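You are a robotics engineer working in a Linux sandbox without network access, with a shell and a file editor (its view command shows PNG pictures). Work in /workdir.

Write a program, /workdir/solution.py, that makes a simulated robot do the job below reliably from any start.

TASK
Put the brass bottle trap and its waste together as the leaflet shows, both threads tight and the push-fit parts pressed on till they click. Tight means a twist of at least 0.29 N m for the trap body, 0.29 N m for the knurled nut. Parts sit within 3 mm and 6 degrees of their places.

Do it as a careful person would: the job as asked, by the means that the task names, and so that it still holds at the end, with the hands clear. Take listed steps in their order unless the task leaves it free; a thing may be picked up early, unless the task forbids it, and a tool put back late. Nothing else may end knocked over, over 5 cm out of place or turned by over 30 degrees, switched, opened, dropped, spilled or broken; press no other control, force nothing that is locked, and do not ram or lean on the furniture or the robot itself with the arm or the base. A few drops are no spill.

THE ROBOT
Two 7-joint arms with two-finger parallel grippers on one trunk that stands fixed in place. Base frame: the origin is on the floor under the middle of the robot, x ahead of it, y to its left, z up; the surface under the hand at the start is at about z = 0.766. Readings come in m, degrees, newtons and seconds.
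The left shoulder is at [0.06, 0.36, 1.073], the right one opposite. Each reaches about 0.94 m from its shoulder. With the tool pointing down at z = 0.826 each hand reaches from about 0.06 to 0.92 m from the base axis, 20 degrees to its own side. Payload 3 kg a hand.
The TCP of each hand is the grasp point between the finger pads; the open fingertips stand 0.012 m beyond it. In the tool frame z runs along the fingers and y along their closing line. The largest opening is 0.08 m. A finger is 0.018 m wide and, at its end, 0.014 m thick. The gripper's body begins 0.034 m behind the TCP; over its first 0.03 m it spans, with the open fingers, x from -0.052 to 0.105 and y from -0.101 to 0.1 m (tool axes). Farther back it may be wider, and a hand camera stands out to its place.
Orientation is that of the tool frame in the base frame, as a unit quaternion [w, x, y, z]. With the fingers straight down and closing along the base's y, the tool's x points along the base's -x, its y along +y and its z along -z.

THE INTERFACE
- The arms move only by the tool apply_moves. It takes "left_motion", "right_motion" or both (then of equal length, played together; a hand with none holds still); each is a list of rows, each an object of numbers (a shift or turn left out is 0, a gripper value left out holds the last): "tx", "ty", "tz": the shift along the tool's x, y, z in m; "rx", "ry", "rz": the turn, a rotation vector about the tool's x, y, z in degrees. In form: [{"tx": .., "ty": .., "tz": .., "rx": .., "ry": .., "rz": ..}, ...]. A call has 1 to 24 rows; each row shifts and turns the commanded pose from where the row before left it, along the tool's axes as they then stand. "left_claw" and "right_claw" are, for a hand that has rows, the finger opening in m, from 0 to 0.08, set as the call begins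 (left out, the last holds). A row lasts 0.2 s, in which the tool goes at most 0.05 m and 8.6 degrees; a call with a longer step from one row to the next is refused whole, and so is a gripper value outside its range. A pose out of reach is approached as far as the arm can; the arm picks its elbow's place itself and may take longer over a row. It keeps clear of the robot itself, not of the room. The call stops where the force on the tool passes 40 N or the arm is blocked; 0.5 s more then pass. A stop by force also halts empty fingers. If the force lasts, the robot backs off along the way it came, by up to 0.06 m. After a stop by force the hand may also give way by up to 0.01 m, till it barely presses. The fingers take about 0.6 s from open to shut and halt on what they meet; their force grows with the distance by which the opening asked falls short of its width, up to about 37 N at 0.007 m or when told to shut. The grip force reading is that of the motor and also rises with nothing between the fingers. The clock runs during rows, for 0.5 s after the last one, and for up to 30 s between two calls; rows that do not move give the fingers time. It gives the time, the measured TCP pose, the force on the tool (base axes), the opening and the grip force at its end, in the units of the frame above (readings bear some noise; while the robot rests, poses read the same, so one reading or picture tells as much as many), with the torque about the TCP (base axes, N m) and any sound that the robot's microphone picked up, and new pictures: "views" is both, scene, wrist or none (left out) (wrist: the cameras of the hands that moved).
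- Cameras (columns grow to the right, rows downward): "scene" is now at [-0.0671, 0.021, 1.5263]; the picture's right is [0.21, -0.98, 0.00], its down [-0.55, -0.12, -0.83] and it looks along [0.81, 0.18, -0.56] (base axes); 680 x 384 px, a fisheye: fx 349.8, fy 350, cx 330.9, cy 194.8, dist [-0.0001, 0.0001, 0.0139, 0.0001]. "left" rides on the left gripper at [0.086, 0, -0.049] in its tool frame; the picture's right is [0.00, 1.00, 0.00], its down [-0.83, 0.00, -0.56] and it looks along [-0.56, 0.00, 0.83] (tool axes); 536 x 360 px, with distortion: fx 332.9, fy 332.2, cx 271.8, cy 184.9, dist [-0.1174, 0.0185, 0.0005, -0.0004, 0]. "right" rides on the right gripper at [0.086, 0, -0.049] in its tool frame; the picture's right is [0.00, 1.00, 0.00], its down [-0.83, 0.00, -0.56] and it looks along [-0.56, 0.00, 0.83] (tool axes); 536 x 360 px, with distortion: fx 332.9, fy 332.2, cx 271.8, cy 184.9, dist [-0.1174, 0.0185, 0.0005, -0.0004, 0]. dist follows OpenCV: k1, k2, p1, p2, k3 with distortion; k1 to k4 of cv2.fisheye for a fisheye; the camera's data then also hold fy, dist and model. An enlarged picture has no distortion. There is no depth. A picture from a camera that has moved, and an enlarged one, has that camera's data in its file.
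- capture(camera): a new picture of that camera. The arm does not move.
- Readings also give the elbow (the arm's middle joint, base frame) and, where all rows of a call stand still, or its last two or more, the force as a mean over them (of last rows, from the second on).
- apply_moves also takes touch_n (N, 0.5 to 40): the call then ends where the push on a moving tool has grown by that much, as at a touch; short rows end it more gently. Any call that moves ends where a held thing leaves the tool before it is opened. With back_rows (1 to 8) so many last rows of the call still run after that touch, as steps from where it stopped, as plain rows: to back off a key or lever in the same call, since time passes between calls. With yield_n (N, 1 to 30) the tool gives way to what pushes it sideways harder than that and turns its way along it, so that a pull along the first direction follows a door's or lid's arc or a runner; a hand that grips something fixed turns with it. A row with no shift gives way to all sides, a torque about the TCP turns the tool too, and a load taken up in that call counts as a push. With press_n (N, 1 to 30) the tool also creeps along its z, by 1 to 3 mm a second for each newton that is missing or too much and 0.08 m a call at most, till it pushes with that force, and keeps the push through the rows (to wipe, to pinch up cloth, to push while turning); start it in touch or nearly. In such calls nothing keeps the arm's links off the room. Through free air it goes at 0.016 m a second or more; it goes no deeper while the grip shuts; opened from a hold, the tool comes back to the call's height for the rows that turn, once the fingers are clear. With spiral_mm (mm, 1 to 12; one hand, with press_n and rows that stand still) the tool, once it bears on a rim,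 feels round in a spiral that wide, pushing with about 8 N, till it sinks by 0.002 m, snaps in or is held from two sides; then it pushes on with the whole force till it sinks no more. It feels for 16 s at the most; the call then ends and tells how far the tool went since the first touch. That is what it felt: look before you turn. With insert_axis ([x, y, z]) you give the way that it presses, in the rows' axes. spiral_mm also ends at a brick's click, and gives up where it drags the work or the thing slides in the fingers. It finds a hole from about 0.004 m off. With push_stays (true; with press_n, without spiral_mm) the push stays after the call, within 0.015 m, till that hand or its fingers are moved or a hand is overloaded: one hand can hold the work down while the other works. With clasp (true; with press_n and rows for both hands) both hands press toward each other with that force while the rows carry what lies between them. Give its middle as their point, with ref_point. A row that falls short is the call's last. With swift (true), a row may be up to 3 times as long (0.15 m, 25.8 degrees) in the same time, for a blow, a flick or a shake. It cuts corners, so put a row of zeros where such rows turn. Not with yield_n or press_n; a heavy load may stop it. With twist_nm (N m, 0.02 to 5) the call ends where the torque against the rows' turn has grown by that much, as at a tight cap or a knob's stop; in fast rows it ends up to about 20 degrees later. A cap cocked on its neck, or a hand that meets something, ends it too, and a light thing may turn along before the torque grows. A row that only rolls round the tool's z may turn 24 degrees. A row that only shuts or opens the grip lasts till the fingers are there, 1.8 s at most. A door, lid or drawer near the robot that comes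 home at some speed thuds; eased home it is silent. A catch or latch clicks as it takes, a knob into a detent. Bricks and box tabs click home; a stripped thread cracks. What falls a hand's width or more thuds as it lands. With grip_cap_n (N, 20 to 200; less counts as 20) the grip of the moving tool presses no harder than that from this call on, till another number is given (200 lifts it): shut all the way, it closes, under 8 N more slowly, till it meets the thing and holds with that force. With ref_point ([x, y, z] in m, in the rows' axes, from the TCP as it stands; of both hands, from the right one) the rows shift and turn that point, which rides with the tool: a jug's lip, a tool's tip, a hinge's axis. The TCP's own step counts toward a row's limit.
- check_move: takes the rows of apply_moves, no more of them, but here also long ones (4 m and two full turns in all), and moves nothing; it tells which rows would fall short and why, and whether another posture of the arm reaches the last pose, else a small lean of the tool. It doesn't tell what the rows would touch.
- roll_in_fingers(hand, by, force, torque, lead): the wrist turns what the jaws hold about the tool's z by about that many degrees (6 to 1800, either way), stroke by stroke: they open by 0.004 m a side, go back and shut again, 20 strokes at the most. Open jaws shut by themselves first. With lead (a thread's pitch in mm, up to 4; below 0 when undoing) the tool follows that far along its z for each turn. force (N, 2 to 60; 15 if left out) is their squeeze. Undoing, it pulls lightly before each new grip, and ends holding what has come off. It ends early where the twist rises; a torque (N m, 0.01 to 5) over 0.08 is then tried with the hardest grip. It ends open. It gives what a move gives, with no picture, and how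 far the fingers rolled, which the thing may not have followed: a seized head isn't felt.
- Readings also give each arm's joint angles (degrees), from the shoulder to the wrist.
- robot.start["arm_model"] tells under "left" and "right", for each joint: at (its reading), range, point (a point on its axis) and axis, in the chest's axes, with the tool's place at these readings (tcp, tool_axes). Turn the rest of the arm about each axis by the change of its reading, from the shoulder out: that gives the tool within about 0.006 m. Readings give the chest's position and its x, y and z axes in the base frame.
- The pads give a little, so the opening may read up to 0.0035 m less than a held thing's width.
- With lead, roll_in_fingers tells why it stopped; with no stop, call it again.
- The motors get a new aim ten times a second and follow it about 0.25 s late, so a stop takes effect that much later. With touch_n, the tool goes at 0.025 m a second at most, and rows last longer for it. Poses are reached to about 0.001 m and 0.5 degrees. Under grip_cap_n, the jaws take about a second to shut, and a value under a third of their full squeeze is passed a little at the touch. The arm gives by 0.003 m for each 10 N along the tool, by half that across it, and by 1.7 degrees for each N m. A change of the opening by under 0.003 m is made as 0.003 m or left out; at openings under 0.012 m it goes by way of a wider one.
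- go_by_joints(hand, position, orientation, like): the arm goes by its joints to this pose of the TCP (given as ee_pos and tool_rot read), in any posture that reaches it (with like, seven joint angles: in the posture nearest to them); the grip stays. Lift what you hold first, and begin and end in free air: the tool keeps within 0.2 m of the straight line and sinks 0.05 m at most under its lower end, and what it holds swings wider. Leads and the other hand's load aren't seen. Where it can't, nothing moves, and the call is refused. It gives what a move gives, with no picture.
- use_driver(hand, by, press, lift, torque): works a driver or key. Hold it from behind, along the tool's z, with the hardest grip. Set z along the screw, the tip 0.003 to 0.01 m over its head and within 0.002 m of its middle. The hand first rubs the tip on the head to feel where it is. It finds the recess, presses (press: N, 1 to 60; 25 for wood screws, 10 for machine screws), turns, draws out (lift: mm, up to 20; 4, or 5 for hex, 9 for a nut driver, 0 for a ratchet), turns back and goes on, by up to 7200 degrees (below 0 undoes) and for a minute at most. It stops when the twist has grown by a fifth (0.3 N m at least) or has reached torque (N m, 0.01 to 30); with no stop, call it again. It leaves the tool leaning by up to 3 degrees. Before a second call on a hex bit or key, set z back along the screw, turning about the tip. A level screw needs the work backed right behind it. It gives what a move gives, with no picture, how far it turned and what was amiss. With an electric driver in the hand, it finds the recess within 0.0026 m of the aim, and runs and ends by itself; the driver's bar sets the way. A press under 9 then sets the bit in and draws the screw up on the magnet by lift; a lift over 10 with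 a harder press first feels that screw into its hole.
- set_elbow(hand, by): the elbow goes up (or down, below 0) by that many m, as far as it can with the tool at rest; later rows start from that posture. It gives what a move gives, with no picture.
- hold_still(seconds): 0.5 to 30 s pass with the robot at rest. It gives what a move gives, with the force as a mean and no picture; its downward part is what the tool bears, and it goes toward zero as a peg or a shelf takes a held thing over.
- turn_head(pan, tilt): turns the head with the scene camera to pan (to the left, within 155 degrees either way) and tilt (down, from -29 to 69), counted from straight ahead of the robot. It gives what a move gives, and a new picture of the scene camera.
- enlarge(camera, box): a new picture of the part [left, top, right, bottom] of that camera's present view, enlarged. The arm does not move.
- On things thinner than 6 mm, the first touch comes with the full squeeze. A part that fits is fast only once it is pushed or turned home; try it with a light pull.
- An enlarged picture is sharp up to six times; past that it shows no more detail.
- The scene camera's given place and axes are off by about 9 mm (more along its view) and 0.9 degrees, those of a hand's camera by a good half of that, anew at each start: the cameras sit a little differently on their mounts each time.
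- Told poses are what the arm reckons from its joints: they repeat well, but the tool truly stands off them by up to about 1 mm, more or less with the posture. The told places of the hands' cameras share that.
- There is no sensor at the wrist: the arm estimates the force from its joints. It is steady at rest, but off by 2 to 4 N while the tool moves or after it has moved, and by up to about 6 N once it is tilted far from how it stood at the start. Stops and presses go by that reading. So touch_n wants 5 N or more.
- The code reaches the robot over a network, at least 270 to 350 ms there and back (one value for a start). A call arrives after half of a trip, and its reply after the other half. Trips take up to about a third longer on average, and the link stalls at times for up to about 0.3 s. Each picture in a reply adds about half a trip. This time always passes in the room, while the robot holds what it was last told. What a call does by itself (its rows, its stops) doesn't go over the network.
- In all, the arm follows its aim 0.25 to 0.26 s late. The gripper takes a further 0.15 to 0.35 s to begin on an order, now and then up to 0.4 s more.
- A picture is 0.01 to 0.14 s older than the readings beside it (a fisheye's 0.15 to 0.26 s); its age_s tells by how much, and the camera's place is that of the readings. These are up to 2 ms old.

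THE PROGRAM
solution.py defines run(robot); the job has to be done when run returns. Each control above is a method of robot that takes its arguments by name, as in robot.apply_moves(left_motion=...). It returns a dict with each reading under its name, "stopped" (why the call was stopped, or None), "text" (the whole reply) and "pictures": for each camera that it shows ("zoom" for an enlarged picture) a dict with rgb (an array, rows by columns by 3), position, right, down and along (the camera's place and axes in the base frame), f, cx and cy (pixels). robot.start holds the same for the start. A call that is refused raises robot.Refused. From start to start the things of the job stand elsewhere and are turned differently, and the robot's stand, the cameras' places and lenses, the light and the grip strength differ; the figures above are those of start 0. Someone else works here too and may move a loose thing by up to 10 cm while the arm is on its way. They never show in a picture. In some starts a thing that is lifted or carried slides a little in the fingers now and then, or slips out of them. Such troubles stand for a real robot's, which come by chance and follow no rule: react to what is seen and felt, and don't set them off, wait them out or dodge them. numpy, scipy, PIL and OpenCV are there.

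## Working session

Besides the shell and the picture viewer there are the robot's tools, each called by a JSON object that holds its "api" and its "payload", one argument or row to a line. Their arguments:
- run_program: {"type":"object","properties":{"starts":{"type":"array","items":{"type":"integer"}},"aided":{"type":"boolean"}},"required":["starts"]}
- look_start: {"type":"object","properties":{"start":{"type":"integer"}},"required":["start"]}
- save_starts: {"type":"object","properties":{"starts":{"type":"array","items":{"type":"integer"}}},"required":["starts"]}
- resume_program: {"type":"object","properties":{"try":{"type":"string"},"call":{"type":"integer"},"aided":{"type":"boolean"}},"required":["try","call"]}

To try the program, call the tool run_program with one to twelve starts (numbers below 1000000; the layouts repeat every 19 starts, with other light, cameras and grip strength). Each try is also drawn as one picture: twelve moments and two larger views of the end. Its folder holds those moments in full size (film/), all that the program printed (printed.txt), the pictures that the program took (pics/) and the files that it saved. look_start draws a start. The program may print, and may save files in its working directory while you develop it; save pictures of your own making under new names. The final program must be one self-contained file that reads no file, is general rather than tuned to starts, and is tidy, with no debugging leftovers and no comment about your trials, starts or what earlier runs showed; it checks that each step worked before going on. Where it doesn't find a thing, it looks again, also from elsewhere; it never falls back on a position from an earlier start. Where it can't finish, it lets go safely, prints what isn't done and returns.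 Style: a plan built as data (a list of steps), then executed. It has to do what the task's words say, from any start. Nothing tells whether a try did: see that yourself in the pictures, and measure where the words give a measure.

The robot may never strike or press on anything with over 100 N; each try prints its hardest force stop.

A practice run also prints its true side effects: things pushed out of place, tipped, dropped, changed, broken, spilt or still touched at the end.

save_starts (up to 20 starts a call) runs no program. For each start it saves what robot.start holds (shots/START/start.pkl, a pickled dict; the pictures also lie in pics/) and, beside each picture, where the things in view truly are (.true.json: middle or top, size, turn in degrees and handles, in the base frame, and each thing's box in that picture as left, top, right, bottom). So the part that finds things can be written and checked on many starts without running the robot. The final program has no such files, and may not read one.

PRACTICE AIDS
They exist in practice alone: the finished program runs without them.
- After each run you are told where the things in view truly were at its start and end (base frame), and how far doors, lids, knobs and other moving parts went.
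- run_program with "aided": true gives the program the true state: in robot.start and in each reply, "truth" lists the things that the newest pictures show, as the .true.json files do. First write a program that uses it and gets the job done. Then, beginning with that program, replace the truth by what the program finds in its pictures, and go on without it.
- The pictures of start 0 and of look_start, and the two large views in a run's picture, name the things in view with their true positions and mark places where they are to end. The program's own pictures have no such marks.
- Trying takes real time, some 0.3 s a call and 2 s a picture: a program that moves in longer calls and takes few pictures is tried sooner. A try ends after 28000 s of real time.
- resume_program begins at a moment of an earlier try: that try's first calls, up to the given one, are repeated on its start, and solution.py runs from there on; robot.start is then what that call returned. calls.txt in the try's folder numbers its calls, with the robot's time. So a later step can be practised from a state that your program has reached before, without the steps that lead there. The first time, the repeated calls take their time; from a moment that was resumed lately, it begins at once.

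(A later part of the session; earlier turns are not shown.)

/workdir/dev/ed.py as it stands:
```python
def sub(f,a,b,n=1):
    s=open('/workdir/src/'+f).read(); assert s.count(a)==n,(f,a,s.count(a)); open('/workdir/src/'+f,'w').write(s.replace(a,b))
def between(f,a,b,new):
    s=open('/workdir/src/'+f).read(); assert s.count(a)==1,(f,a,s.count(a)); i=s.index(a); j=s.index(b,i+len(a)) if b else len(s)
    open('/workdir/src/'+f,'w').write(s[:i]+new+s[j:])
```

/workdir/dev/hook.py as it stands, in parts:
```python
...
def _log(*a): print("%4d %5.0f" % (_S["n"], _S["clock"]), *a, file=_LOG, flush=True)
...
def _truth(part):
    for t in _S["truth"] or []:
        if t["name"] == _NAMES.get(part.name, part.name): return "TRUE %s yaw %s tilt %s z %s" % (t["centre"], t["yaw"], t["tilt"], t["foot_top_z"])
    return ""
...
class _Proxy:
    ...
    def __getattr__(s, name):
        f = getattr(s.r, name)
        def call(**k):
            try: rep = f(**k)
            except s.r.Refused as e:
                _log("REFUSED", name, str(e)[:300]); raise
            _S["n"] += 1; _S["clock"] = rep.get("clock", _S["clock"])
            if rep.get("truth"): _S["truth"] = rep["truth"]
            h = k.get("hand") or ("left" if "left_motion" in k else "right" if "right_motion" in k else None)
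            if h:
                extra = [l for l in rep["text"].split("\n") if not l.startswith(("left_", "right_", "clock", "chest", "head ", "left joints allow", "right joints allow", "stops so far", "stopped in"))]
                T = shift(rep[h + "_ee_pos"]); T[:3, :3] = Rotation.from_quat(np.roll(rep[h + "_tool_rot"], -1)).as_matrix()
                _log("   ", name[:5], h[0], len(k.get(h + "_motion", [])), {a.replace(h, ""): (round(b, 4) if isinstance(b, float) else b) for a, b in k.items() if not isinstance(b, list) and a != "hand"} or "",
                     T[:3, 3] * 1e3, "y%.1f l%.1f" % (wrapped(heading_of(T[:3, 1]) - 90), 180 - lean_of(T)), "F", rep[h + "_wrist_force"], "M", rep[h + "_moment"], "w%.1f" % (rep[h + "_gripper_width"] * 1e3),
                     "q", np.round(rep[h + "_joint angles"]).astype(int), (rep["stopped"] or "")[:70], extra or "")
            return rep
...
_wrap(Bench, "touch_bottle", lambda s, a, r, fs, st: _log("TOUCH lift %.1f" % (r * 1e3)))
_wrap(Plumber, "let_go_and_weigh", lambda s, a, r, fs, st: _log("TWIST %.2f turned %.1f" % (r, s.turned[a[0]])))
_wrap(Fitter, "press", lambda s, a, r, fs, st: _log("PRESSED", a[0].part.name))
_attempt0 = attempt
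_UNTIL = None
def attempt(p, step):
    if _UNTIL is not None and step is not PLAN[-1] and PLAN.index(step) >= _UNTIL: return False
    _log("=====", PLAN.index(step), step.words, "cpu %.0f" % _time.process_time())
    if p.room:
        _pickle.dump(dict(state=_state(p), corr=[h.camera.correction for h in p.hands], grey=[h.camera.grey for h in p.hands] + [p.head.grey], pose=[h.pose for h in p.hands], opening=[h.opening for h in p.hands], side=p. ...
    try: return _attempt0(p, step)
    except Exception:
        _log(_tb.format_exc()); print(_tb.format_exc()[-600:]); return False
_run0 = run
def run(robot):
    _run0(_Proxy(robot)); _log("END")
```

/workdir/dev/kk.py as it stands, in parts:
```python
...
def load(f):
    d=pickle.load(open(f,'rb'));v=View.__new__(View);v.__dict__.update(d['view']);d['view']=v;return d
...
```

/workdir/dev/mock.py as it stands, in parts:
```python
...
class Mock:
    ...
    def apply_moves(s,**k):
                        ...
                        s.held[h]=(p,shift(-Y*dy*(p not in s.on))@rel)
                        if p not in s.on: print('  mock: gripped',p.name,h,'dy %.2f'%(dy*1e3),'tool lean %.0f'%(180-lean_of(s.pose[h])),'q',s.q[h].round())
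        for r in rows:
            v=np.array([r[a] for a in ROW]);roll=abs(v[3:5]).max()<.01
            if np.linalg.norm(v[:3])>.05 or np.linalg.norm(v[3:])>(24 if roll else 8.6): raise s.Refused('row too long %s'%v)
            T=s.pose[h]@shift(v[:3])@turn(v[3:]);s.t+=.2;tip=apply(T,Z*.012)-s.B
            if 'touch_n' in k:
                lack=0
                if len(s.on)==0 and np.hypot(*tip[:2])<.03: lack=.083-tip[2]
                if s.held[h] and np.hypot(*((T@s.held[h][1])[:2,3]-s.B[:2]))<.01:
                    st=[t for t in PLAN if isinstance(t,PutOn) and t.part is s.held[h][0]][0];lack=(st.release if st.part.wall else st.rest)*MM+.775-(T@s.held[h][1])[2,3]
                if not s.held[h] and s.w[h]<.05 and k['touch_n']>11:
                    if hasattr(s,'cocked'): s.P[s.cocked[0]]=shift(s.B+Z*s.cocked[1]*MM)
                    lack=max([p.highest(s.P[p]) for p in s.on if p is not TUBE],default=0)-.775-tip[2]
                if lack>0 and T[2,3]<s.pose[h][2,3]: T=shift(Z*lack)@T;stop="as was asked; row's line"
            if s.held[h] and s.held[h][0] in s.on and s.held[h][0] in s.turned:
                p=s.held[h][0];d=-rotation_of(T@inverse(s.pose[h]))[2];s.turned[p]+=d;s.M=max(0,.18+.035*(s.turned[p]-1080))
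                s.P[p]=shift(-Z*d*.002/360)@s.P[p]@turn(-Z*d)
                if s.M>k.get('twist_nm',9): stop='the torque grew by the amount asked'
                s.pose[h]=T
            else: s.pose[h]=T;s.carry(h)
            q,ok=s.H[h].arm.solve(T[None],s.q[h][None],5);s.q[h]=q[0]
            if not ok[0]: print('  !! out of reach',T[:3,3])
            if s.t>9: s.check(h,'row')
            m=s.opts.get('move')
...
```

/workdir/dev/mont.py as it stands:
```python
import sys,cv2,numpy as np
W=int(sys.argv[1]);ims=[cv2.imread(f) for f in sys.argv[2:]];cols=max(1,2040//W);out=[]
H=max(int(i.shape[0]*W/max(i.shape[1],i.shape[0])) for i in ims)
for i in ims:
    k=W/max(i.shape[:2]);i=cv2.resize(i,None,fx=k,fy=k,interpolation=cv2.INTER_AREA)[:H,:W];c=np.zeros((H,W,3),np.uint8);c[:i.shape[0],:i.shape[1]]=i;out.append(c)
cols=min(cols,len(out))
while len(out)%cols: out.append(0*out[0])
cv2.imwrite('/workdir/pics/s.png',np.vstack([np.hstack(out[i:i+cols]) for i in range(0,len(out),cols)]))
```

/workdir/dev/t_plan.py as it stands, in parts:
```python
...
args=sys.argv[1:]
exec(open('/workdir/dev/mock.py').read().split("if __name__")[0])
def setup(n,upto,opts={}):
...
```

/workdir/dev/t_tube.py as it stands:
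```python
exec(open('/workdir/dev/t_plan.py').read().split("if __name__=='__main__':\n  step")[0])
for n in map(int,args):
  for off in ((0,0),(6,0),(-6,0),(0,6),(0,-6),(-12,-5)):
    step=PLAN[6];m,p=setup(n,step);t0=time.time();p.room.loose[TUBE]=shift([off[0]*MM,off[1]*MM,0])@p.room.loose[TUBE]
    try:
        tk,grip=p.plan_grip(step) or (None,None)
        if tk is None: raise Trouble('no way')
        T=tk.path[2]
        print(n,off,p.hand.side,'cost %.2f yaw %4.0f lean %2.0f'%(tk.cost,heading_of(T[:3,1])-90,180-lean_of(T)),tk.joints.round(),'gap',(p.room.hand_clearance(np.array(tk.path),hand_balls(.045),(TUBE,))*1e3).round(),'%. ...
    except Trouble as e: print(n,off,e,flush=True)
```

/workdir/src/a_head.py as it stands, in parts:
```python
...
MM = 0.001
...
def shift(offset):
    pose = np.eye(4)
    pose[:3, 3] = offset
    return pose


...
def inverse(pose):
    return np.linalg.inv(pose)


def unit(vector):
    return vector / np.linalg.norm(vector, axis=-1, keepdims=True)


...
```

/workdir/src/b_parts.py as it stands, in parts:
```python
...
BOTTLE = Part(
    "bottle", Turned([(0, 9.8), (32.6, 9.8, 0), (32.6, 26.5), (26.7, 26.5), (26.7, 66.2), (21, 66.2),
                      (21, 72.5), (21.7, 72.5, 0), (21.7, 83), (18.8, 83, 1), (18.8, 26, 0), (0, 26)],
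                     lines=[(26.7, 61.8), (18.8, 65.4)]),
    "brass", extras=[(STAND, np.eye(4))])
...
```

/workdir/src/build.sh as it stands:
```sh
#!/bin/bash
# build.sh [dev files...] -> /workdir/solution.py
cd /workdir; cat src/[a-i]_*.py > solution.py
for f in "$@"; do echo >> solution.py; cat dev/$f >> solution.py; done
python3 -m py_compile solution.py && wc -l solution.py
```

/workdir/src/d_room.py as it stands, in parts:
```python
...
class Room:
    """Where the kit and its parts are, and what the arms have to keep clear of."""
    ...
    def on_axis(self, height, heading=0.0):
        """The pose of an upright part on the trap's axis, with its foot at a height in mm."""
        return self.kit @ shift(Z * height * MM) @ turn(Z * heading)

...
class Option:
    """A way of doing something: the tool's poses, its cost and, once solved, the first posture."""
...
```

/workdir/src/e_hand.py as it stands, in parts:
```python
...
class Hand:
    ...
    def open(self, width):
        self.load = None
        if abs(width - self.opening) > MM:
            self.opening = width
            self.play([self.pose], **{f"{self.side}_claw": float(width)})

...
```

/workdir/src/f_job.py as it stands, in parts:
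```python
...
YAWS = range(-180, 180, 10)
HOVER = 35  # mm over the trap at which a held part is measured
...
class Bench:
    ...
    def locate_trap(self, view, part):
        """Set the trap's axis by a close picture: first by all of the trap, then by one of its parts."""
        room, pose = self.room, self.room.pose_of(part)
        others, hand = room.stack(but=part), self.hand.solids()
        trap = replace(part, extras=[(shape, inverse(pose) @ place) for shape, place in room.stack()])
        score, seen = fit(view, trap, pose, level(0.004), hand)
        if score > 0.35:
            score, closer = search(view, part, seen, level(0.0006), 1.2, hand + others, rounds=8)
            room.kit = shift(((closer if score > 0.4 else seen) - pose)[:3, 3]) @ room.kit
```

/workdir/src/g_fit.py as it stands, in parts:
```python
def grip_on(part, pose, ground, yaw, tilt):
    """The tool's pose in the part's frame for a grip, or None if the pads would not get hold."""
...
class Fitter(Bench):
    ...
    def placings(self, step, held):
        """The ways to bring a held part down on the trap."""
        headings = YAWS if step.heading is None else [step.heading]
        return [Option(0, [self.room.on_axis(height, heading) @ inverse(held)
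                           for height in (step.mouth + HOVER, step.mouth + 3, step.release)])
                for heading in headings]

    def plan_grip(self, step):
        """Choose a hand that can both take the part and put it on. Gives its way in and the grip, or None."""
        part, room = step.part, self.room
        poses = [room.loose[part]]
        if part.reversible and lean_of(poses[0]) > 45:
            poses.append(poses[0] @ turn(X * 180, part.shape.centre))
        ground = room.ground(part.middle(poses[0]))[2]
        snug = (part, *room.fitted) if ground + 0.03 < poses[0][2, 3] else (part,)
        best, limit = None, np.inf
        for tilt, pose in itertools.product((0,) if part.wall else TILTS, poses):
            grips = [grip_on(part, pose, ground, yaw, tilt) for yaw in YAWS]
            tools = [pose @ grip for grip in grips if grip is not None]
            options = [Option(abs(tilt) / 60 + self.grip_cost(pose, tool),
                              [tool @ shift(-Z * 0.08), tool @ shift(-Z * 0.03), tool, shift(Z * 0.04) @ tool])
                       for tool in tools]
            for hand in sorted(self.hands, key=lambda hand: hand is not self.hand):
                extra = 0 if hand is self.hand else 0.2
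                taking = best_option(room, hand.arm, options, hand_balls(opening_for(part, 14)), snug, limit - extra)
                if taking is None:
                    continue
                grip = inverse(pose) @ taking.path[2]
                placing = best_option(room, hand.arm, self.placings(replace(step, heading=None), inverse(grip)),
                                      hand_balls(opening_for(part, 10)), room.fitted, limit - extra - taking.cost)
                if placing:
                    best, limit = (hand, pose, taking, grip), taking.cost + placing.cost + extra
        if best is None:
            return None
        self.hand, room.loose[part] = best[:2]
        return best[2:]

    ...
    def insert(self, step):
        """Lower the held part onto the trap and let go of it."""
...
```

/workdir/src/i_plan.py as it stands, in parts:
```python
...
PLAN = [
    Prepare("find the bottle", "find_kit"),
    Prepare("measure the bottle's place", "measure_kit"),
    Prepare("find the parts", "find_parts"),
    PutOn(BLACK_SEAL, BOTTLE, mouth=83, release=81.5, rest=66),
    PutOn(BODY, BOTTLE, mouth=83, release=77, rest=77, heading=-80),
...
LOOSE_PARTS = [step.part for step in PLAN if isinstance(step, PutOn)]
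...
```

```bash
cd /workdir; python3 - <<'EOF'
import sys; sys.path.insert(0,'/workdir/dev')
from ed import *
sub('g_fit.py','grip_on(part, pose, ground, yaw, tilt) for yaw in YAWS]','grip_on(part, pose, ground, yaw, tilt) for yaw in range(0, 360, 5)]')
EOF
src/build.sh; cd /tmp/m1;  (python3 /workdir/dev/t_tube.py 1 3 > /tmp/a.txt &  python3 /workdir/dev/t_tube.py 9 0 > /tmp/b.txt; wait); cat /tmp/a.txt /tmp/b.txt
```

```text
1599 solution.py
1 (0, 0) left cost 4.39 yaw -205 lean 45 [ 14.  25.   6. 111. 110.   3.  64.] gap [35. 19.  5. 14.] 11s
1 (6, 0) left cost 8.20 yaw -205 lean 60 [ 21.  24.  -8. 116. 149.  23.  26.] gap [32. 19.  5. 14.] 11s
1 (-6, 0) left cost 3.89 yaw -205 lean 45 [ 13.  24.   6. 112. 112.   3.  62.] gap [37. 23.  7. 14.] 12s
1 (0, 6) left cost 4.84 yaw -205 lean 45 [ 14.  25.   4. 112. 109.   4.  65.] gap [29. 18.  2. 17.] 11s
1 (0, -6) left cost 4.42 yaw -210 lean 45 [ -2.  26.  22. 112. 100.   1.  65.] gap [32. 15.  3.  6.] 11s
1 (-12, -5) left cost 2.18 yaw  -40 lean 15 [ 21.  26.  -8. 104.  17.  37. -39.] gap [33. 14.  6. 13.] 8s
3 (0, 0) right cost 4.23 yaw -205 lean 45 [ 47.  49.  -7.  74. -49.  51. -82.] gap [35. 19.  5. 14.] 13s
3 (6, 0) right cost 7.59 yaw -205 lean 60 [ 58.  53. -19.  75. -59.  50. -68.] gap [32. 19.  5. 14.] 11s
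3 (-6, 0) right cost 3.52 yaw -205 lean 30 [ 39.  49.   1.  68. -35.  55. -97.] gap [22. 12.  1.  5.] 13s
3 (0, 6) right cost 4.61 yaw -205 lean 45 [ 48.  50.  -7.  72. -49.  51. -82.] gap [29. 18.  2. 17.] 13s
3 (0, -6) right cost 4.22 yaw -210 lean 45 [ 48.  51.  -7.  69. -47.  56. -80.] gap [32. 15.  3.  6.] 13s
3 (-12, -5) left cost 2.25 yaw  -40 lean 15 [ 44.  34. -27.  96.  29.  42. -37.] gap [33. 14.  6. 13.] 8s
9 (0, 0) left cost 4.85 yaw -205 lean 45 [ -15.   41.   25.  104.  -25.   -5. -181.] gap [35. 19.  5. 14.] 11s
9 (6, 0) left cost 7.58 yaw -205 lean 60 [  3.  39.  11.  92. 138.  11.  29.] gap [32. 19.  5. 14.] 11s
9 (-6, 0) left cost 4.21 yaw -205 lean 45 [ -15.   41.   25.  105.  -26.   -5. -180.] gap [37. 23.  7. 14.] 14s
9 (0, 6) left cost 4.70 yaw -200 lean 45 [  -5.   39.   16.  106.  -13.   -7. -182.] gap [41. 24.  4. 16.] 12s
9 (0, -6) left cost 4.87 yaw -205 lean 45 [ -13.   41.   24.  104.  -25.   -5. -180.] gap [38. 18.  4.  8.] 12s
9 (-12, -5) left cost 2.24 yaw  -40 lean 15 [ 15.  44.  -6.  74.  15.  49. -37.] gap [33. 14.  6. 13.] 7s
0 (0, 0) left cost 4.28 yaw -205 lean 45 [  3.  23.  12. 114. 106.   5.  63.] gap [35. 19.  5. 14.] 11s
0 (6, 0) left cost 7.58 yaw -205 lean 60 [ 12.  23.  -3. 119. 142.  25.  28.] gap [32. 19.  5. 14.] 11s
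0 (-6, 0) left cost 3.80 yaw -205 lean 45 [  3.  23.  12. 115. 107.   5.  61.] gap [37. 23.  7. 14.] 12s
0 (0, 6) left cost 4.64 yaw -200 lean 45 [  5.  24.  11. 112. 116.   1.  57.] gap [41. 24.  4. 16.] 12s
0 (0, -6) left cost 4.41 yaw -210 lean 45 [ -5.  24.  19. 115.  97.   6.  66.] gap [32. 15.  3.  6.] 12s
0 (-12, -5) left cost 2.18 yaw  -40 lean 15 [  8.  25.   1. 107.  12.  36. -40.] gap [33. 14.  6. 13.] 7s
```

```bash
cd /workdir; python3 - <<'EOF'
s=open('dev/hook.py').read()
s=s.replace('''_UNTIL = None
def attempt(p, step):
''','''_UNTIL = None
_RESUME = None
_LIMIT = 1150
class _Over(BaseException): pass
def _load(p):
    d = _pickle.load(open("/workdir/runs/%s/step%02d.pkl" % _RESUME, "rb")); st = d["state"]; P = {q.name: q for q in [BOTTLE] + LOOSE_PARTS}
    p.room = Room(st["kit"]); p.room.fitted = {P[a]: b for a, b in st["fitted"].items()}; p.room.loose = {P[a]: b for a, b in st["loose"].items()}
    for i, h in enumerate(p.hands):
        h.camera.correction, h.pose, h.opening, h.reply = d["corr"][i], d["pose"][i], d["opening"][i], p.robot.r.start
        if h.side == d["side"]: p.hand = h
    p.head_pose, p.turned = d["head"], {P[a]: b for a, b in d["turned"].items()}; _S["n"] = d["n"]
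def attempt(p, step):
    if _RESUME and PLAN.index(step) < _RESUME[1]: return True
    if _RESUME and PLAN.index(step) == _RESUME[1] and p.room is None: _load(p)
''')
s=s.replace('''    _run0(_Proxy(robot)); _log("END")''','''    r = _Proxy(robot)
    if _RESUME: r.start = _pickle.load(open("/workdir/runs/%s/start.pkl" % _RESUME[0], "rb"))
    _pickle.dump(dict(r.start), open("start.pkl", "wb"))
    try: _run0(r)
    except _Over: print("DEV TIME LIMIT")
    _log("END", "cpu %.0f" % _time.process_time(), "real %.0f" % (_time.time() - _T0))
_T0 = _time.time()''')
s=s.replace('''        def call(**k):
''','''        def call(**k):
            if _S["clock"] > _LIMIT: raise _Over()
''')
s=s.replace('''lambda s, a, r, fs, st: _log("PRESSED", a[0].part.name))''','''lambda s, a, r, fs, st: _log("PRESSED", a[0].part.name, r))''')
s=s.replace('''"cpu %.0f" % _time.process_time())
    if p.room:''','''"cpu %.0f" % _time.process_time(), "real %.0f" % (_time.time() - _T0))
    if p.room:''')
s=s.replace('''_log("TWIST %.2f turned %.1f" % (r, s.turned[a[0]]))''','''_log("TWIST %.2f turned %.1f" % (r, s.turned[a[0]]), _truth(a[0]))''')
s=s.replace('''    try: return _attempt0(p, step)
''','''    try: return _attempt0(p, step)
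''')
s+='''
_print0 = print
def print(*a, **k):
    if "file" not in k: _log("PRINT", *a)
    _print0(*a, **k)
'''
open('dev/hook.py','w').write(s)
m=open('dev/mock.py').read()
m=m.replace("s.M=max(0,.18+.035*(s.turned[p]-1080))","s.M=min(.55,max(0,.1+.055*(s.turned[p]-1090)))")
m=m.replace("if len(s.on)==0 and np.hypot(*tip[:2])<.03: lack=.083-tip[2]","if len(s.on)==0 and np.hypot(*tip[:2])<.03: lack=.083-tip[2]\n                elif not s.held[h] and s.w[h]<.024 and tip[2]<.0113 and any(p.wall and np.linalg.norm(T[:2,3]-P[:2,3])<.03 and P[2,3]>.78 for p,P in s.P.items()): lack=.0113-tip[2]")
open('dev/mock.py','w').write(m)
EOF
src/build.sh hook.py; cd /tmp/m1; time python3 /workdir/dev/mock.py 1 2>&1 | tail -50
```

```text
1719 solution.py
find the bottle                                    True sim 8 calls 4 cpu 15 kit [ 4.471 -1.468 -9.8  ]
measure the bottle's place                         True sim 50 calls 26 cpu 38 kit [-0.038  0.065 -0.4  ]
find the parts                                     True sim 58 calls 33 cpu 124 kit [-0.038  0.065 -0.4  ]
  mock: gripped black seal left dy 0.02 tool lean 0 q [ 19.  21.   2. 139.  -2.  20.  -8.]
  mock: released black seal off 0.22 lean 0.6 z 81.5
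put the black seal on the bottle                   True sim 86 calls 52 cpu 143 kit [-0.072 -0.05  -0.4  ]
  mock: gripped trap body left dy -0.16 tool lean 0 q [ 32.  35. -23. 108.  20.  41.  -6.]
  mock: released trap body off 0.25 lean 0.1 z 77.0
put the trap body on the bottle                    True sim 115 calls 71 cpu 177 kit [ 0.308 -0.048 -0.4  ]
screw the trap body tight                          True sim 202 calls 111 cpu 196 kit [ 0.26  -0.077 -0.4  ]
  mock: gripped inlet tube left dy -0.04 tool lean 45 q [ 13.  39.   8.  96. 110.   1.  63.]
  mock: released inlet tube off 6.49 lean 0.2 z 93.0
put the inlet tube on the trap body                True sim 238 calls 132 cpu 224 kit [ 0.071  0.314 -0.4  ]
  mock: gripped blue washer left dy -0.18 tool lean 0 q [ 33.  31. -18. 123.  19.  28.  56.]
  mock: released blue washer off 0.11 lean 0.7 z 163.0
put the blue washer on the inlet tube              True sim 271 calls 151 cpu 255 kit [ 0.192 -0.081 -0.4  ]
  mock: gripped knurled nut right dy -0.16 tool lean 0 q [ 29.  36.  -6. 113.   6.  32.  15.]
  mock: released knurled nut off 0.10 lean 0.2 z 161.0
put the knurled nut on the inlet tube              True sim 304 calls 170 cpu 291 kit [-0.069  0.127 -0.4  ]
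screw the knurled nut tight                        True sim 449 calls 232 cpu 331 kit [-0.108  0.506 -0.4  ]
  mock: gripped waste body right dy -0.15 tool lean 15 q [ 19.  26.  14. 132.   7.   9. -37.]
  mock: released waste body off 0.25 lean 0.2 z 187.0
put the waste body on the inlet tube till it clicks True sim 484 calls 253 cpu 369 kit [-0.228 -0.149 -0.4  ]
  mock: gripped white seal right dy -0.01 tool lean 0 q [ 13.  27.  10. 128. -10.  25. -44.]
  mock: released white seal off 0.12 lean 0.6 z 235.5
put the white seal on the waste body               True sim 515 calls 273 cpu 395 kit [-0.052 -0.007 -0.4  ]
  mock: gripped flange right dy -0.13 tool lean 0 q [ 15.  22.   0. 138.  -0.  20. -20.]
  mock: released flange off 0.11 lean 0.2 z 225.0
put the flange on the waste body till it clicks    True sim 545 calls 293 cpu 423 kit [ 0.022  0.216 -0.4  ]
  mock: gripped hair catcher right dy -0.04 tool lean 18 q [ 12.  43.  41. 118. -77.  40. -69.]
  mock: released hair catcher off 0.66 lean 0.4 z 225.0
put the hair catcher on the flange                 True sim 588 calls 318 cpu 448 kit [ 0.258  0.131 -0.4  ]
  mock: gripped dome right dy -0.10 tool lean 0 q [ 17.  32.  -1. 119.   1.  28.  -0.]
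  mock: released dome off 0.16 lean 0.2 z 251.0
put the dome on the hair catcher till it clicks    True sim 619 calls 338 cpu 474 kit [ 0.014  0.276 -0.4  ]
take the hands clear                               True sim 622 calls 339 cpu 474 kit [ 0.014  0.276 -0.4  ]
The trap is put together.
turned [np.float64(1096.2), np.float64(1096.0069457066656)] body heading -96.50866733844497
real	7m55.617s
user	8m11.391s
sys	0m11.184s
```

```bash
cd /tmp/m1; awk '$1>=111 && $1<=132' log.txt | grep -v "apply\|go_by" | cut -c1-220; ls v01[12]*; python3 /workdir/dev/mont.py 660 $(ls v01[12]*examine* v01[12]*lineup* | tail -3)
```

```text
 111   201 LOCATE bottle 0.71 kit [583.26   74.923 774.6  ] moved [ 0.308 -0.127] fine [ 0.163 -0.097] 
 111   201 INSPECT trap body 0.69 0.59 0.59 0.59 mid [583.125  75.02  878.242] lean 0.0 head -96.3 foot 845.2 height 70.6 
 111   201 PRINT screw the trap body tight                          True sim 202 calls 111 cpu 196 kit [ 0.26  -0.077 -0.4  ]
 111   201 ===== 6 put the inlet tube on the trap body cpu 206 real 196
 116   209 EXAMINE inlet tube 0.85 0.85 mid [758.075 184.899 829.6  ] lean 0.0 head 0.0 foot 774.6 
 118   211 EXAMINE inlet tube 0.82 0.84 mid [758.139 184.849 829.6  ] lean 0.0 head 0.0 foot 774.6 
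 120   215 PRINT   mock: gripped inlet tube left dy -0.04 tool lean 45 q [ 13.  39.   8.  96. 110.   1.  63.]
 126   225 LOCATE trap body 0.39 kit [579.923  69.319 774.6  ] moved [-3.337 -5.603] fine [-0.236 -0.164] 
 126   225 LINEUP inlet tube 0.78 0.78 0.78 in-hand change [0.026 0.035 0.   ] foot [-0.074 -0.095  0.   ] [-0.136  0.104  0.037] mid [ 583.326   74.935 1001.6  ] lean 0.2 head 90.1 foot 946.6 
 129   234 PRINT   mock: released inlet tube off 6.49 lean 0.2 z 93.0
 132   237 LOCATE trap body 0.63 kit [583.071  75.314 774.6  ] moved [3.149 5.995] fine [0.115 0.409] 
 132   237 INSPECT inlet tube 0.62 0.63 0.63 0.26 mid [582.81   74.691 923.243] lean 0.0 head 90.1 foot 868.2 height 93.6 
 132   237 PRINT put the inlet tube on the trap body                True sim 238 calls 132 cpu 224 kit [ 0.071  0.314 -0.4  ]
 132   237 ===== 7 put the blue washer on the inlet tube cpu 235 real 224
v0111_inspect.jpg
v0113_examine.jpg
v0115_examine.jpg
v0116_examine.jpg
v0118_examine.jpg
v0122_lineup.jpg
v0126_lineup.jpg
v0129_inspect.jpg
```

View /workdir/pics/s.png

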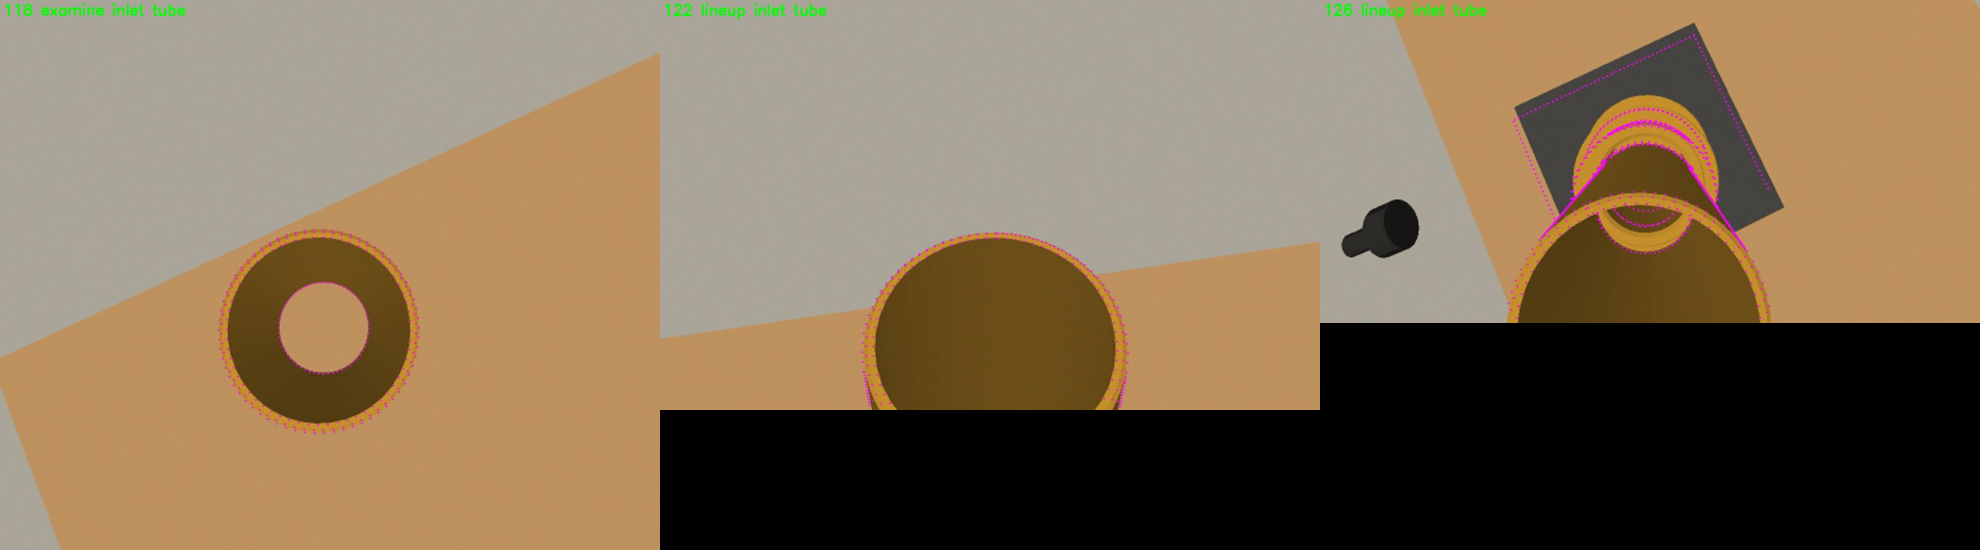

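```bash
cd /workdir; python3 - <<'EOF'
import sys; sys.path.insert(0,'/workdir/dev')
from ed import *
between('g_fit.py','''        """The ways to bring a held part down on the trap."""''','''    def plan_grip''','''        """The ways to bring a held part down on the trap, from where the camera sees past it."""
        eye = (inverse(held) @ self.hand.mount)[:3, 3]
        sight = np.hypot(*eye[:2]) * HOVER / (HOVER + max(0, eye[2] / MM))
        aside = shift(-unit(eye * [1, 1, 0]) * max(0, step.part.shape.radius + 0.004 - sight))
        return [Option(0, [self.room.on_axis(step.mouth + HOVER, heading) @ aside @ inverse(held),
                           self.room.on_axis(step.mouth + 3, heading) @ inverse(held),
                           self.room.on_axis(step.release, heading) @ inverse(held)])
                for heading in (YAWS if step.heading is None else [step.heading])]

''')
sub('f_job.py','''        if score > 0.35:
            score, closer''','''        if score > 0.33 + 0.025 * np.linalg.norm((seen - pose)[:3, 3]) / MM:
            score, closer''')
EOF
src/build.sh hook.py
```

```text
1722 solution.py
```

{"api": "run_program", "payload": {
  "starts": [0,1,2,3,9,12],
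  "aided": true
}}

```text
start 0: the program ran to its end; ended at 1166 s after 409 calls; force stops 0; side effects: none; picture: runs/018_start0/film.png
truly, at the start (base frame, m): black seal middle [0.528, 0.26, 0.785], turned -90.0 degrees; inlet tube middle [0.758, 0.235, 0.83], turned -90.0 degrees; blue washer middle [0.605, 0.27, 0.786], turned -90.0 degrees; white seal middle [0.533, -0.09, 0.786], turned -90.0 degrees; hair catcher middle [0.618, 0.01, 0.793], turned -90.0 degrees; trap body middle [0.683, 0.274, 0.808], turned -90.0 degrees; knurled nut middle [0.62, -0.065, 0.784], turned -90.0 degrees; waste body middle [0.533, 0.0, 0.8], turned -90.0 degrees; waste flange middle [0.533, -0.18, 0.784], turned -90.0 degrees; waste dome middle [0.62, -0.155, 0.783], turned -90.0 degrees; bottle trap leaflet middle [0.735, -0.035, 0.923], turned -90.0 degrees; lid middle [0.6, 0.46, 0.814], turned -90.0 degrees; wad of toilet paper middle [0.53, 0.388, 0.783], turned 8.0 degrees; wad of toilet paper middle [0.624, 0.378, 0.785], turned 121.0 degrees; bottle trap board middle [0.638, 0.045, 0.779], turned -90.0 degrees; face cream jar middle [0.6, 0.46, 0.791], turned -90.0 degrees
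truly, at the end (base frame, m): black seal middle [0.584, 0.126, 0.843], turned -113.0 degrees; inlet tube middle [0.585, 0.125, 0.923], turned 17.0 degrees; blue washer middle [0.585, 0.126, 0.915], turned 160.0 degrees; white seal middle [0.584, 0.126, 1.009], turned -101.0 degrees; hair catcher middle [0.619, 0.01, 0.793], turned -90.0 degrees; trap body middle [0.584, 0.11, 0.879], turned -92.0 degrees; knurled nut middle [0.584, 0.125, 0.912], turned -56.0 degrees; waste body middle [0.585, 0.125, 0.987], turned -90.0 degrees; waste flange middle [0.533, -0.18, 0.784], turned -90.0 degrees; waste dome middle [0.62, -0.155, 0.783], turned -90.0 degrees; wad of toilet paper middle [0.53, 0.388, 0.783], turned 8.0 degrees; toothbrush middle [0.52, 0.53, 0.774], turned 92.0 degrees; lid middle [0.6, 0.46, 0.814], turned -90.0 degrees; face cream jar middle [0.6, 0.46, 0.791], turned -90.0 degrees; wad of toilet paper middle [0.624, 0.378, 0.785], turned 121.0 degrees; nail brush middle [0.62, 0.61, 0.783], turned -100.0 degrees
Trying to put the trap body on the bottle: it slipped out of the fingers
Trying to screw the knurled nut tight: it is not screwed home
Trying to screw the knurled nut tight: it is not screwed home
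Trying to put the white seal on the waste body: it is not seen on the trap
Trying to put the white seal on the waste body: it is nowhere to be seen
Trying to put the white seal on the waste body: it is not seen on the trap
Trying to put the white seal on the waste body: it is nowhere to be seen
Trying to put the white seal on the waste body: it is not seen on the trap
Not done: put the white seal on the waste body; put the flange on the waste body till it clicks; put the hair catcher on the flange; put the dome on the hair catcher till it clicks

start 1: the program ran to its end; ended at 1035 s after 391 calls; force stops 1, the hardest at 40 N; side effects: none; picture: runs/018_start1/film.png
truly, at the start (base frame, m): black seal middle [0.528, 0.21, 0.785], turned -90.0 degrees; inlet tube middle [0.758, 0.185, 0.83], turned -90.0 degrees; blue washer middle [0.605, 0.22, 0.786], turned -90.0 degrees; white seal middle [0.533, -0.14, 0.786], turned -90.0 degrees; hair catcher middle [0.432, 0.1, 0.777], turned 178.0 degrees; trap body middle [0.683, 0.224, 0.808], turned -90.0 degrees; knurled nut middle [0.62, -0.115, 0.784], turned -90.0 degrees; waste body middle [0.533, -0.05, 0.8], turned -90.0 degrees; waste flange middle [0.533, -0.23, 0.784], turned -90.0 degrees; waste dome middle [0.62, -0.205, 0.783], turned -90.0 degrees; wad of toilet paper middle [0.53, 0.338, 0.783], turned 8.0 degrees; wad of toilet paper middle [0.624, 0.328, 0.785], turned 121.0 degrees; lid middle [0.6, 0.41, 0.814], turned -90.0 degrees; trap bottle middle [0.583, 0.075, 0.816], turned -90.0 degrees; face cream jar middle [0.6, 0.41, 0.791], turned -90.0 degrees; bottle trap leaflet middle [0.735, -0.085, 0.923], turned -90.0 degrees
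truly, at the end (base frame, m): black seal middle [0.582, 0.075, 0.843], turned -96.0 degrees; inlet tube middle [0.582, 0.076, 0.923], turned 8.0 degrees; blue washer middle [0.582, 0.075, 0.915], turned 153.0 degrees; white seal middle [0.582, 0.076, 1.009], turned -90.0 degrees; hair catcher middle [0.432, 0.1, 0.777], turned 178.0 degrees; trap body middle [0.582, 0.06, 0.879], turned -91.0 degrees; knurled nut middle [0.582, 0.076, 0.912], turned -55.0 degrees; waste body middle [0.582, 0.076, 0.987], turned -80.0 degrees; waste flange middle [0.532, -0.23, 0.784], turned -90.0 degrees; waste dome middle [0.624, -0.205, 0.787], turned -92.0 degrees; toothbrush middle [0.52, 0.48, 0.774], turned 92.0 degrees; wad of toilet paper middle [0.53, 0.338, 0.783], turned 8.0 degrees; lid middle [0.6, 0.41, 0.814], turned -90.0 degrees; face cream jar middle [0.6, 0.41, 0.791], turned -90.0 degrees; wad of toilet paper middle [0.624, 0.328, 0.785], turned 121.0 degrees; nail brush middle [0.62, 0.56, 0.783], turned -100.0 degrees
Trying to put the knurled nut on the inlet tube: the right hand was stopped: stopped in row 2 (right hand): the force on the tool passed its limit at 40 N (the readings are from after the stop); the commanded pose is now the measured one
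Trying to put the white seal on the waste body: it is not seen on the trap
Trying to put the white seal on the waste body: it is nowhere to be seen
Trying to put the white seal on the waste body: it is not seen on the trap
Trying to put the white seal on the waste body: it is nowhere to be seen
Trying to put the white seal on the waste body: it is not seen on the trap
Not done: put the white seal on the waste body; put the flange on the waste body till it clicks; put the hair catcher on the flange; put the dome on the hair catcher till it clicks

start 2: the program ran to its end; ended at 1150 s after 433 calls; force stops 0; side effects: trap top seal is still touched; picture: runs/018_start2/film.png
truly, at the start (base frame, m): black seal middle [0.528, 0.26, 0.785], turned -90.0 degrees; inlet tube middle [0.428, 0.088, 0.782], turned -89.0 degrees; blue washer middle [0.605, 0.27, 0.786], turned -90.0 degrees; white seal middle [0.533, -0.09, 0.786], turned -90.0 degrees; hair catcher middle [0.618, 0.01, 0.793], turned -90.0 degrees; trap body middle [0.683, 0.274, 0.808], turned -90.0 degrees; knurled nut middle [0.62, -0.065, 0.784], turned -90.0 degrees; waste body middle [0.533, 0.0, 0.8], turned -90.0 degrees; waste flange middle [0.533, -0.18, 0.784], turned -90.0 degrees; waste dome middle [0.62, -0.155, 0.783], turned -90.0 degrees; trap bottle middle [0.583, 0.125, 0.816], turned -90.0 degrees; wad of toilet paper middle [0.53, 0.388, 0.783], turned 8.0 degrees; bottle trap leaflet middle [0.735, -0.035, 0.923], turned -90.0 degrees; wad of toilet paper middle [0.624, 0.378, 0.785], turned 121.0 degrees; lid middle [0.6, 0.46, 0.814], turned -90.0 degrees; bottle trap board middle [0.638, 0.045, 0.779], turned -90.0 degrees
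truly, at the end (base frame, m): black seal middle [0.585, 0.125, 0.843], turned -99.0 degrees; inlet tube middle [0.585, 0.125, 0.923], turned -73.0 degrees; blue washer middle [0.585, 0.125, 0.915], turned 177.0 degrees; white seal middle [0.533, -0.09, 1.016], turned -89.0 degrees; hair catcher middle [0.619, 0.01, 0.793], turned -90.0 degrees; trap body middle [0.584, 0.109, 0.879], turned -92.0 degrees; knurled nut middle [0.584, 0.125, 0.912], turned -57.0 degrees; waste body middle [0.585, 0.125, 0.987], turned -90.0 degrees; waste flange middle [0.534, -0.18, 0.784], turned -90.0 degrees; waste dome middle [0.621, -0.155, 0.783], turned -90.0 degrees; bottle trap leaflet middle [0.735, -0.035, 0.923], turned -90.0 degrees; bottle trap board middle [0.639, 0.045, 0.779], turned -90.0 degrees; trap bottle middle [0.584, 0.125, 0.816], turned -90.0 degrees; wad of toilet paper middle [0.53, 0.388, 0.783], turned 8.0 degrees; toothbrush middle [0.52, 0.53, 0.774], turned 92.0 degrees; lid middle [0.6, 0.46, 0.814], turned -90.0 degrees
truly, parts that move: top centre drawer slides from 0 (shut) to 420 (open) mm: 0 at the start, 0 to 0 on the way, 0 at the end
Trying to put the inlet tube on the trap body: the right hand was stopped: stopped in row 3 (right hand): it sank and bears again, or is held from two sides; the commanded pose is now the measured one
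Trying to put the inlet tube on the trap body: the right hand was stopped: stopped in row 3 (right hand): it sank and bears again, or is held from two sides; the commanded pose is now the measured one
Trying to put the inlet tube on the trap body: the right hand was stopped: stopped in row 3 (right hand): it sank and bears again, or is held from two sides; the commanded pose is now the measured one
DEV TIME LIMIT

start 3: the program ran to its end; ended at 1021 s after 380 calls; force stops 0; side effects: none; picture: runs/018_start3/film.png
truly, at the start (base frame, m): black seal middle [0.528, 0.11, 0.785], turned -90.0 degrees; inlet tube middle [0.758, 0.085, 0.83], turned -90.0 degrees; blue washer middle [0.605, 0.12, 0.786], turned -90.0 degrees; white seal middle [0.533, -0.24, 0.786], turned -90.0 degrees; hair catcher middle [0.618, -0.14, 0.793], turned -90.0 degrees; trap body middle [0.683, 0.124, 0.808], turned -90.0 degrees; knurled nut middle [0.62, -0.215, 0.784], turned -90.0 degrees; waste body middle [0.533, -0.15, 0.8], turned -90.0 degrees; waste flange middle [0.533, -0.33, 0.784], turned -90.0 degrees; waste dome middle [0.62, -0.305, 0.783], turned -90.0 degrees; wad of toilet paper middle [0.624, 0.228, 0.785], turned 121.0 degrees; lid middle [0.6, 0.31, 0.814], turned -90.0 degrees; wad of toilet paper middle [0.53, 0.238, 0.783], turned 8.0 degrees; face cream jar middle [0.6, 0.31, 0.791], turned -90.0 degrees; bottle trap leaflet middle [0.735, -0.185, 0.923], turned -90.0 degrees; measuring jug middle [0.855, 0.195, 0.838], turned -94.0 degrees
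truly, at the end (base frame, m): black seal middle [0.583, -0.024, 0.843], turned -115.0 degrees; inlet tube middle [0.583, -0.025, 0.923], turned -136.0 degrees; blue washer middle [0.583, -0.025, 0.915], turned -177.0 degrees; white seal middle [0.583, -0.025, 1.009], turned -81.0 degrees; hair catcher middle [0.618, -0.14, 0.793], turned -90.0 degrees; trap body middle [0.582, -0.041, 0.879], turned -92.0 degrees; knurled nut middle [0.583, -0.025, 0.912], turned -170.0 degrees; waste body middle [0.583, -0.025, 0.987], turned -91.0 degrees; waste flange middle [0.533, -0.33, 0.784], turned -90.0 degrees; waste dome middle [0.62, -0.305, 0.783], turned -90.0 degrees; toothbrush middle [0.52, 0.38, 0.774], turned 92.0 degrees; sponge middle [0.54, 0.58, 0.782]; lid middle [0.6, 0.31, 0.814], turned -90.0 degrees; wad of toilet paper middle [0.53, 0.238, 0.783], turned 8.0 degrees; nail brush middle [0.62, 0.46, 0.783], turned -100.0 degrees; face cream jar middle [0.6, 0.31, 0.791], turned -90.0 degrees
Trying to put the white seal on the waste body: it is not seen on the trap
Trying to put the white seal on the waste body: there is no clear way
Trying to put the white seal on the waste body: there is no clear way
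Trying to put the white seal on the waste body: there is no clear way
Trying to put the white seal on the waste body: there is no clear way
Not done: put the white seal on the waste body; put the flange on the waste body till it clicks; put the hair catcher on the flange; put the dome on the hair catcher till it clicks

start 9: the program ran to its end; ended at 1158 s after 409 calls; force stops 0; side effects: none; picture: runs/018_start9/film.png
truly, at the start (base frame, m): black seal middle [0.628, 0.21, 0.785], turned -90.0 degrees; inlet tube middle [0.858, 0.185, 0.83], turned -90.0 degrees; blue washer middle [0.705, 0.22, 0.786], turned -90.0 degrees; white seal middle [0.633, -0.14, 0.786], turned -90.0 degrees; hair catcher middle [0.718, -0.04, 0.793], turned -90.0 degrees; trap body middle [0.783, 0.224, 0.808], turned -90.0 degrees; knurled nut middle [0.72, -0.115, 0.784], turned -90.0 degrees; waste body middle [0.633, -0.05, 0.8], turned -90.0 degrees; waste flange middle [0.633, -0.23, 0.784], turned -90.0 degrees; waste dome middle [0.72, -0.205, 0.783], turned -90.0 degrees; wad of toilet paper middle [0.63, 0.338, 0.783], turned 8.0 degrees; lid middle [0.7, 0.41, 0.814], turned -90.0 degrees; wad of toilet paper middle [0.724, 0.328, 0.785], turned 121.0 degrees; face cream jar middle [0.7, 0.41, 0.791], turned -90.0 degrees; toothbrush middle [0.62, 0.48, 0.774], turned 92.0 degrees; bottle trap leaflet middle [0.835, -0.085, 0.923], turned -90.0 degrees
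truly, at the end (base frame, m): black seal middle [0.684, 0.074, 0.843], turned -115.0 degrees; inlet tube middle [0.685, 0.074, 0.923], turned -15.0 degrees; blue washer middle [0.685, 0.075, 0.915], turned 165.0 degrees; hair catcher middle [0.719, -0.04, 0.793], turned -90.0 degrees; trap body middle [0.684, 0.059, 0.879], turned -90.0 degrees; knurled nut middle [0.684, 0.075, 0.912], turned -66.0 degrees; waste body middle [0.685, 0.074, 0.987], turned -101.0 degrees; waste flange middle [0.685, 0.074, 1.009], turned -71.0 degrees; waste dome middle [0.721, -0.205, 0.783], turned -90.0 degrees; toothbrush middle [0.62, 0.48, 0.774], turned 92.0 degrees; wad of toilet paper middle [0.63, 0.338, 0.783], turned 8.0 degrees
Trying to put the flange on the waste body till it clicks: it is not seen on the trap
DEV TIME LIMIT

start 12: the program ran to its end; ended at 1167 s after 399 calls; force stops 0; side effects: none; picture: runs/018_start12/film.png
truly, at the start (base frame, m): black seal middle [0.628, 0.26, 0.785], turned -90.0 degrees; inlet tube middle [0.858, 0.235, 0.83], turned -90.0 degrees; blue washer middle [0.705, 0.27, 0.786], turned -90.0 degrees; white seal middle [0.633, -0.09, 0.786], turned -90.0 degrees; hair catcher middle [0.718, 0.01, 0.793], turned -90.0 degrees; trap body middle [0.783, 0.274, 0.808], turned -90.0 degrees; knurled nut middle [0.72, -0.065, 0.784], turned -90.0 degrees; waste body middle [0.633, 0.0, 0.8], turned -90.0 degrees; waste flange middle [0.633, -0.18, 0.784], turned -90.0 degrees; waste dome middle [0.72, -0.155, 0.783], turned -90.0 degrees; wad of toilet paper middle [0.63, 0.388, 0.783], turned 8.0 degrees; bottle trap leaflet middle [0.835, -0.035, 0.923], turned -90.0 degrees; trap bottle middle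 [0.683, 0.125, 0.816], turned -90.0 degrees; lid middle [0.7, 0.46, 0.814], turned -90.0 degrees; wad of toilet paper middle [0.724, 0.378, 0.785], turned 121.0 degrees; bottle trap board middle [0.738, 0.045, 0.779], turned -90.0 degrees
truly, at the end (base frame, m): black seal middle [0.685, 0.123, 0.843], turned -112.0 degrees; inlet tube middle [0.685, 0.124, 0.923], turned -13.0 degrees; blue washer middle [0.686, 0.124, 0.915], turned -156.0 degrees; white seal middle [0.685, 0.124, 1.009], turned -84.0 degrees; hair catcher middle [0.72, 0.01, 0.793], turned -90.0 degrees; trap body middle [0.685, 0.108, 0.879], turned -91.0 degrees; knurled nut middle [0.685, 0.124, 0.912], turned -77.0 degrees; waste body middle [0.685, 0.124, 0.987], turned -105.0 degrees; waste flange middle [0.685, 0.124, 1.009], turned -100.0 degrees; waste dome middle [0.721, -0.155, 0.783], turned -90.0 degrees; bottle trap leaflet middle [0.831, -0.057, 0.923], turned -89.0 degrees; bottle trap board middle [0.74, 0.045, 0.779], turned -90.0 degrees; trap bottle middle [0.685, 0.124, 0.816], turned -90.0 degrees; reed pot middle [0.975, -0.195, 0.811], turned 0.0 degrees; tooth glass middle [0.975, 0.18, 0.812], turned -90.0 degrees
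Trying to put the inlet tube on the trap body: no hand gets at it
Trying to put the white seal on the waste body: it slipped out of the fingers
DEV TIME LIMIT
```

```bash
cd /workdir; for s in 0 1 2 3 9 12; do echo start $s; grep "=====\|END" runs/018_start$s/log.txt | awk '{printf "%s:%ss/c%s/r%s ", $4,$2,$(NF-2),$NF}'; echo; done; grep -n "leant\|heard" runs/018_start*/log.txt | sed -e 's/  */ /g' | awk '{print $1,$2,$3,$4,$5, substr($0,index($0,"[\x27"))}' | cut -c1-200
```

```text
start 0
0:0s/c1/r0 1:7s/c17/r51 2:76s/c30/r138 3:82s/c162/r557 4:148s/c173/r686 5:267s/c328/r1020 6:378s/c337/r1313 7:455s/c363/r1480 8:510s/c392/r1610 9:570s/c422/r1731 10:825s/c487/r2393 11:910s/c525/r2572 15:1147s/c629/r3007 cpu:1166s/c629/r3019 
start 1
0:0s/c1/r0 1:6s/c19/r53 2:74s/c31/r140 3:80s/c156/r540 4:141s/c167/r645 5:188s/c187/r754 6:314s/c198/r1079 7:407s/c236/r1276 8:489s/c278/r1450 9:560s/c314/r1596 10:771s/c341/r2165 11:853s/c378/r2349 15:1020s/c453/r2693 cpu:1035s/c453/r2700 
start 2
0:0s/c1/r0 1:6s/c13/r34 2:70s/c25/r118 3:76s/c158/r535 4:159s/c175/r690 5:223s/c210/r818 6:359s/c221/r1162 7:693s/c304/r1930 8:750s/c335/r2041 9:813s/c364/r2143 10:1024s/c391/r2691 11:1115s/c435/r2885 cpu:1150s/c445/r2938 
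start 3
0:0s/c1/r0 1:6s/c16/r47 2:71s/c28/r129 3:77s/c154/r510 4:140s/c164/r611 5:188s/c191/r724 6:283s/c201/r975 7:418s/c270/r1244 8:504s/c315/r1437 9:594s/c362/r1625 10:792s/c381/r2154 11:868s/c414/r2333 15:1021s/c481/r2642 cpu:1021s/c481/r2642 
start 9
0:0s/c1/r0 1:7s/c18/r53 2:77s/c30/r143 3:84s/c166/r566 4:147s/c177/r676 5:211s/c217/r808 6:347s/c229/r1175 7:468s/c287/r1419 8:547s/c326/r1594 9:609s/c357/r1716 10:808s/c386/r2262 11:890s/c424/r2442 12:936s/c441/r2541 cpu:1158s/c565/r2963 
start 12
0:0s/c2/r0 1:6s/c17/r38 2:74s/c29/r120 3:81s/c169/r548 4:144s/c180/r662 5:194s/c203/r765 6:290s/c213/r1026 7:574s/c384/r1574 8:625s/c411/r1679 9:712s/c459/r1853 10:917s/c498/r2406 11:1010s/c539/r2590 12:1053s/c566/r2685 13:1136s/c594/r2846 cpu:1167s/c616/r2891 
runs/018_start0/log.txt:364: 321 908 apply r ['heard: snap']
runs/018_start1/log.txt:366: 324 851 apply r ['heard: snap']
runs/018_start12/log.txt:381: 348 1008 apply l ['heard: snap']
runs/018_start12/log.txt:438: 395 1134 apply l ['heard: snap']
runs/018_start2/log.txt:469: 418 1113 apply r ['heard: snap']
runs/018_start3/log.txt:354: 317 866 apply r ['heard: snap']
runs/018_start9/log.txt:366: 327 888 apply r ['heard: snap']
runs/018_start9/log.txt:420: 373 1008 apply r ['heard: snap']
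```

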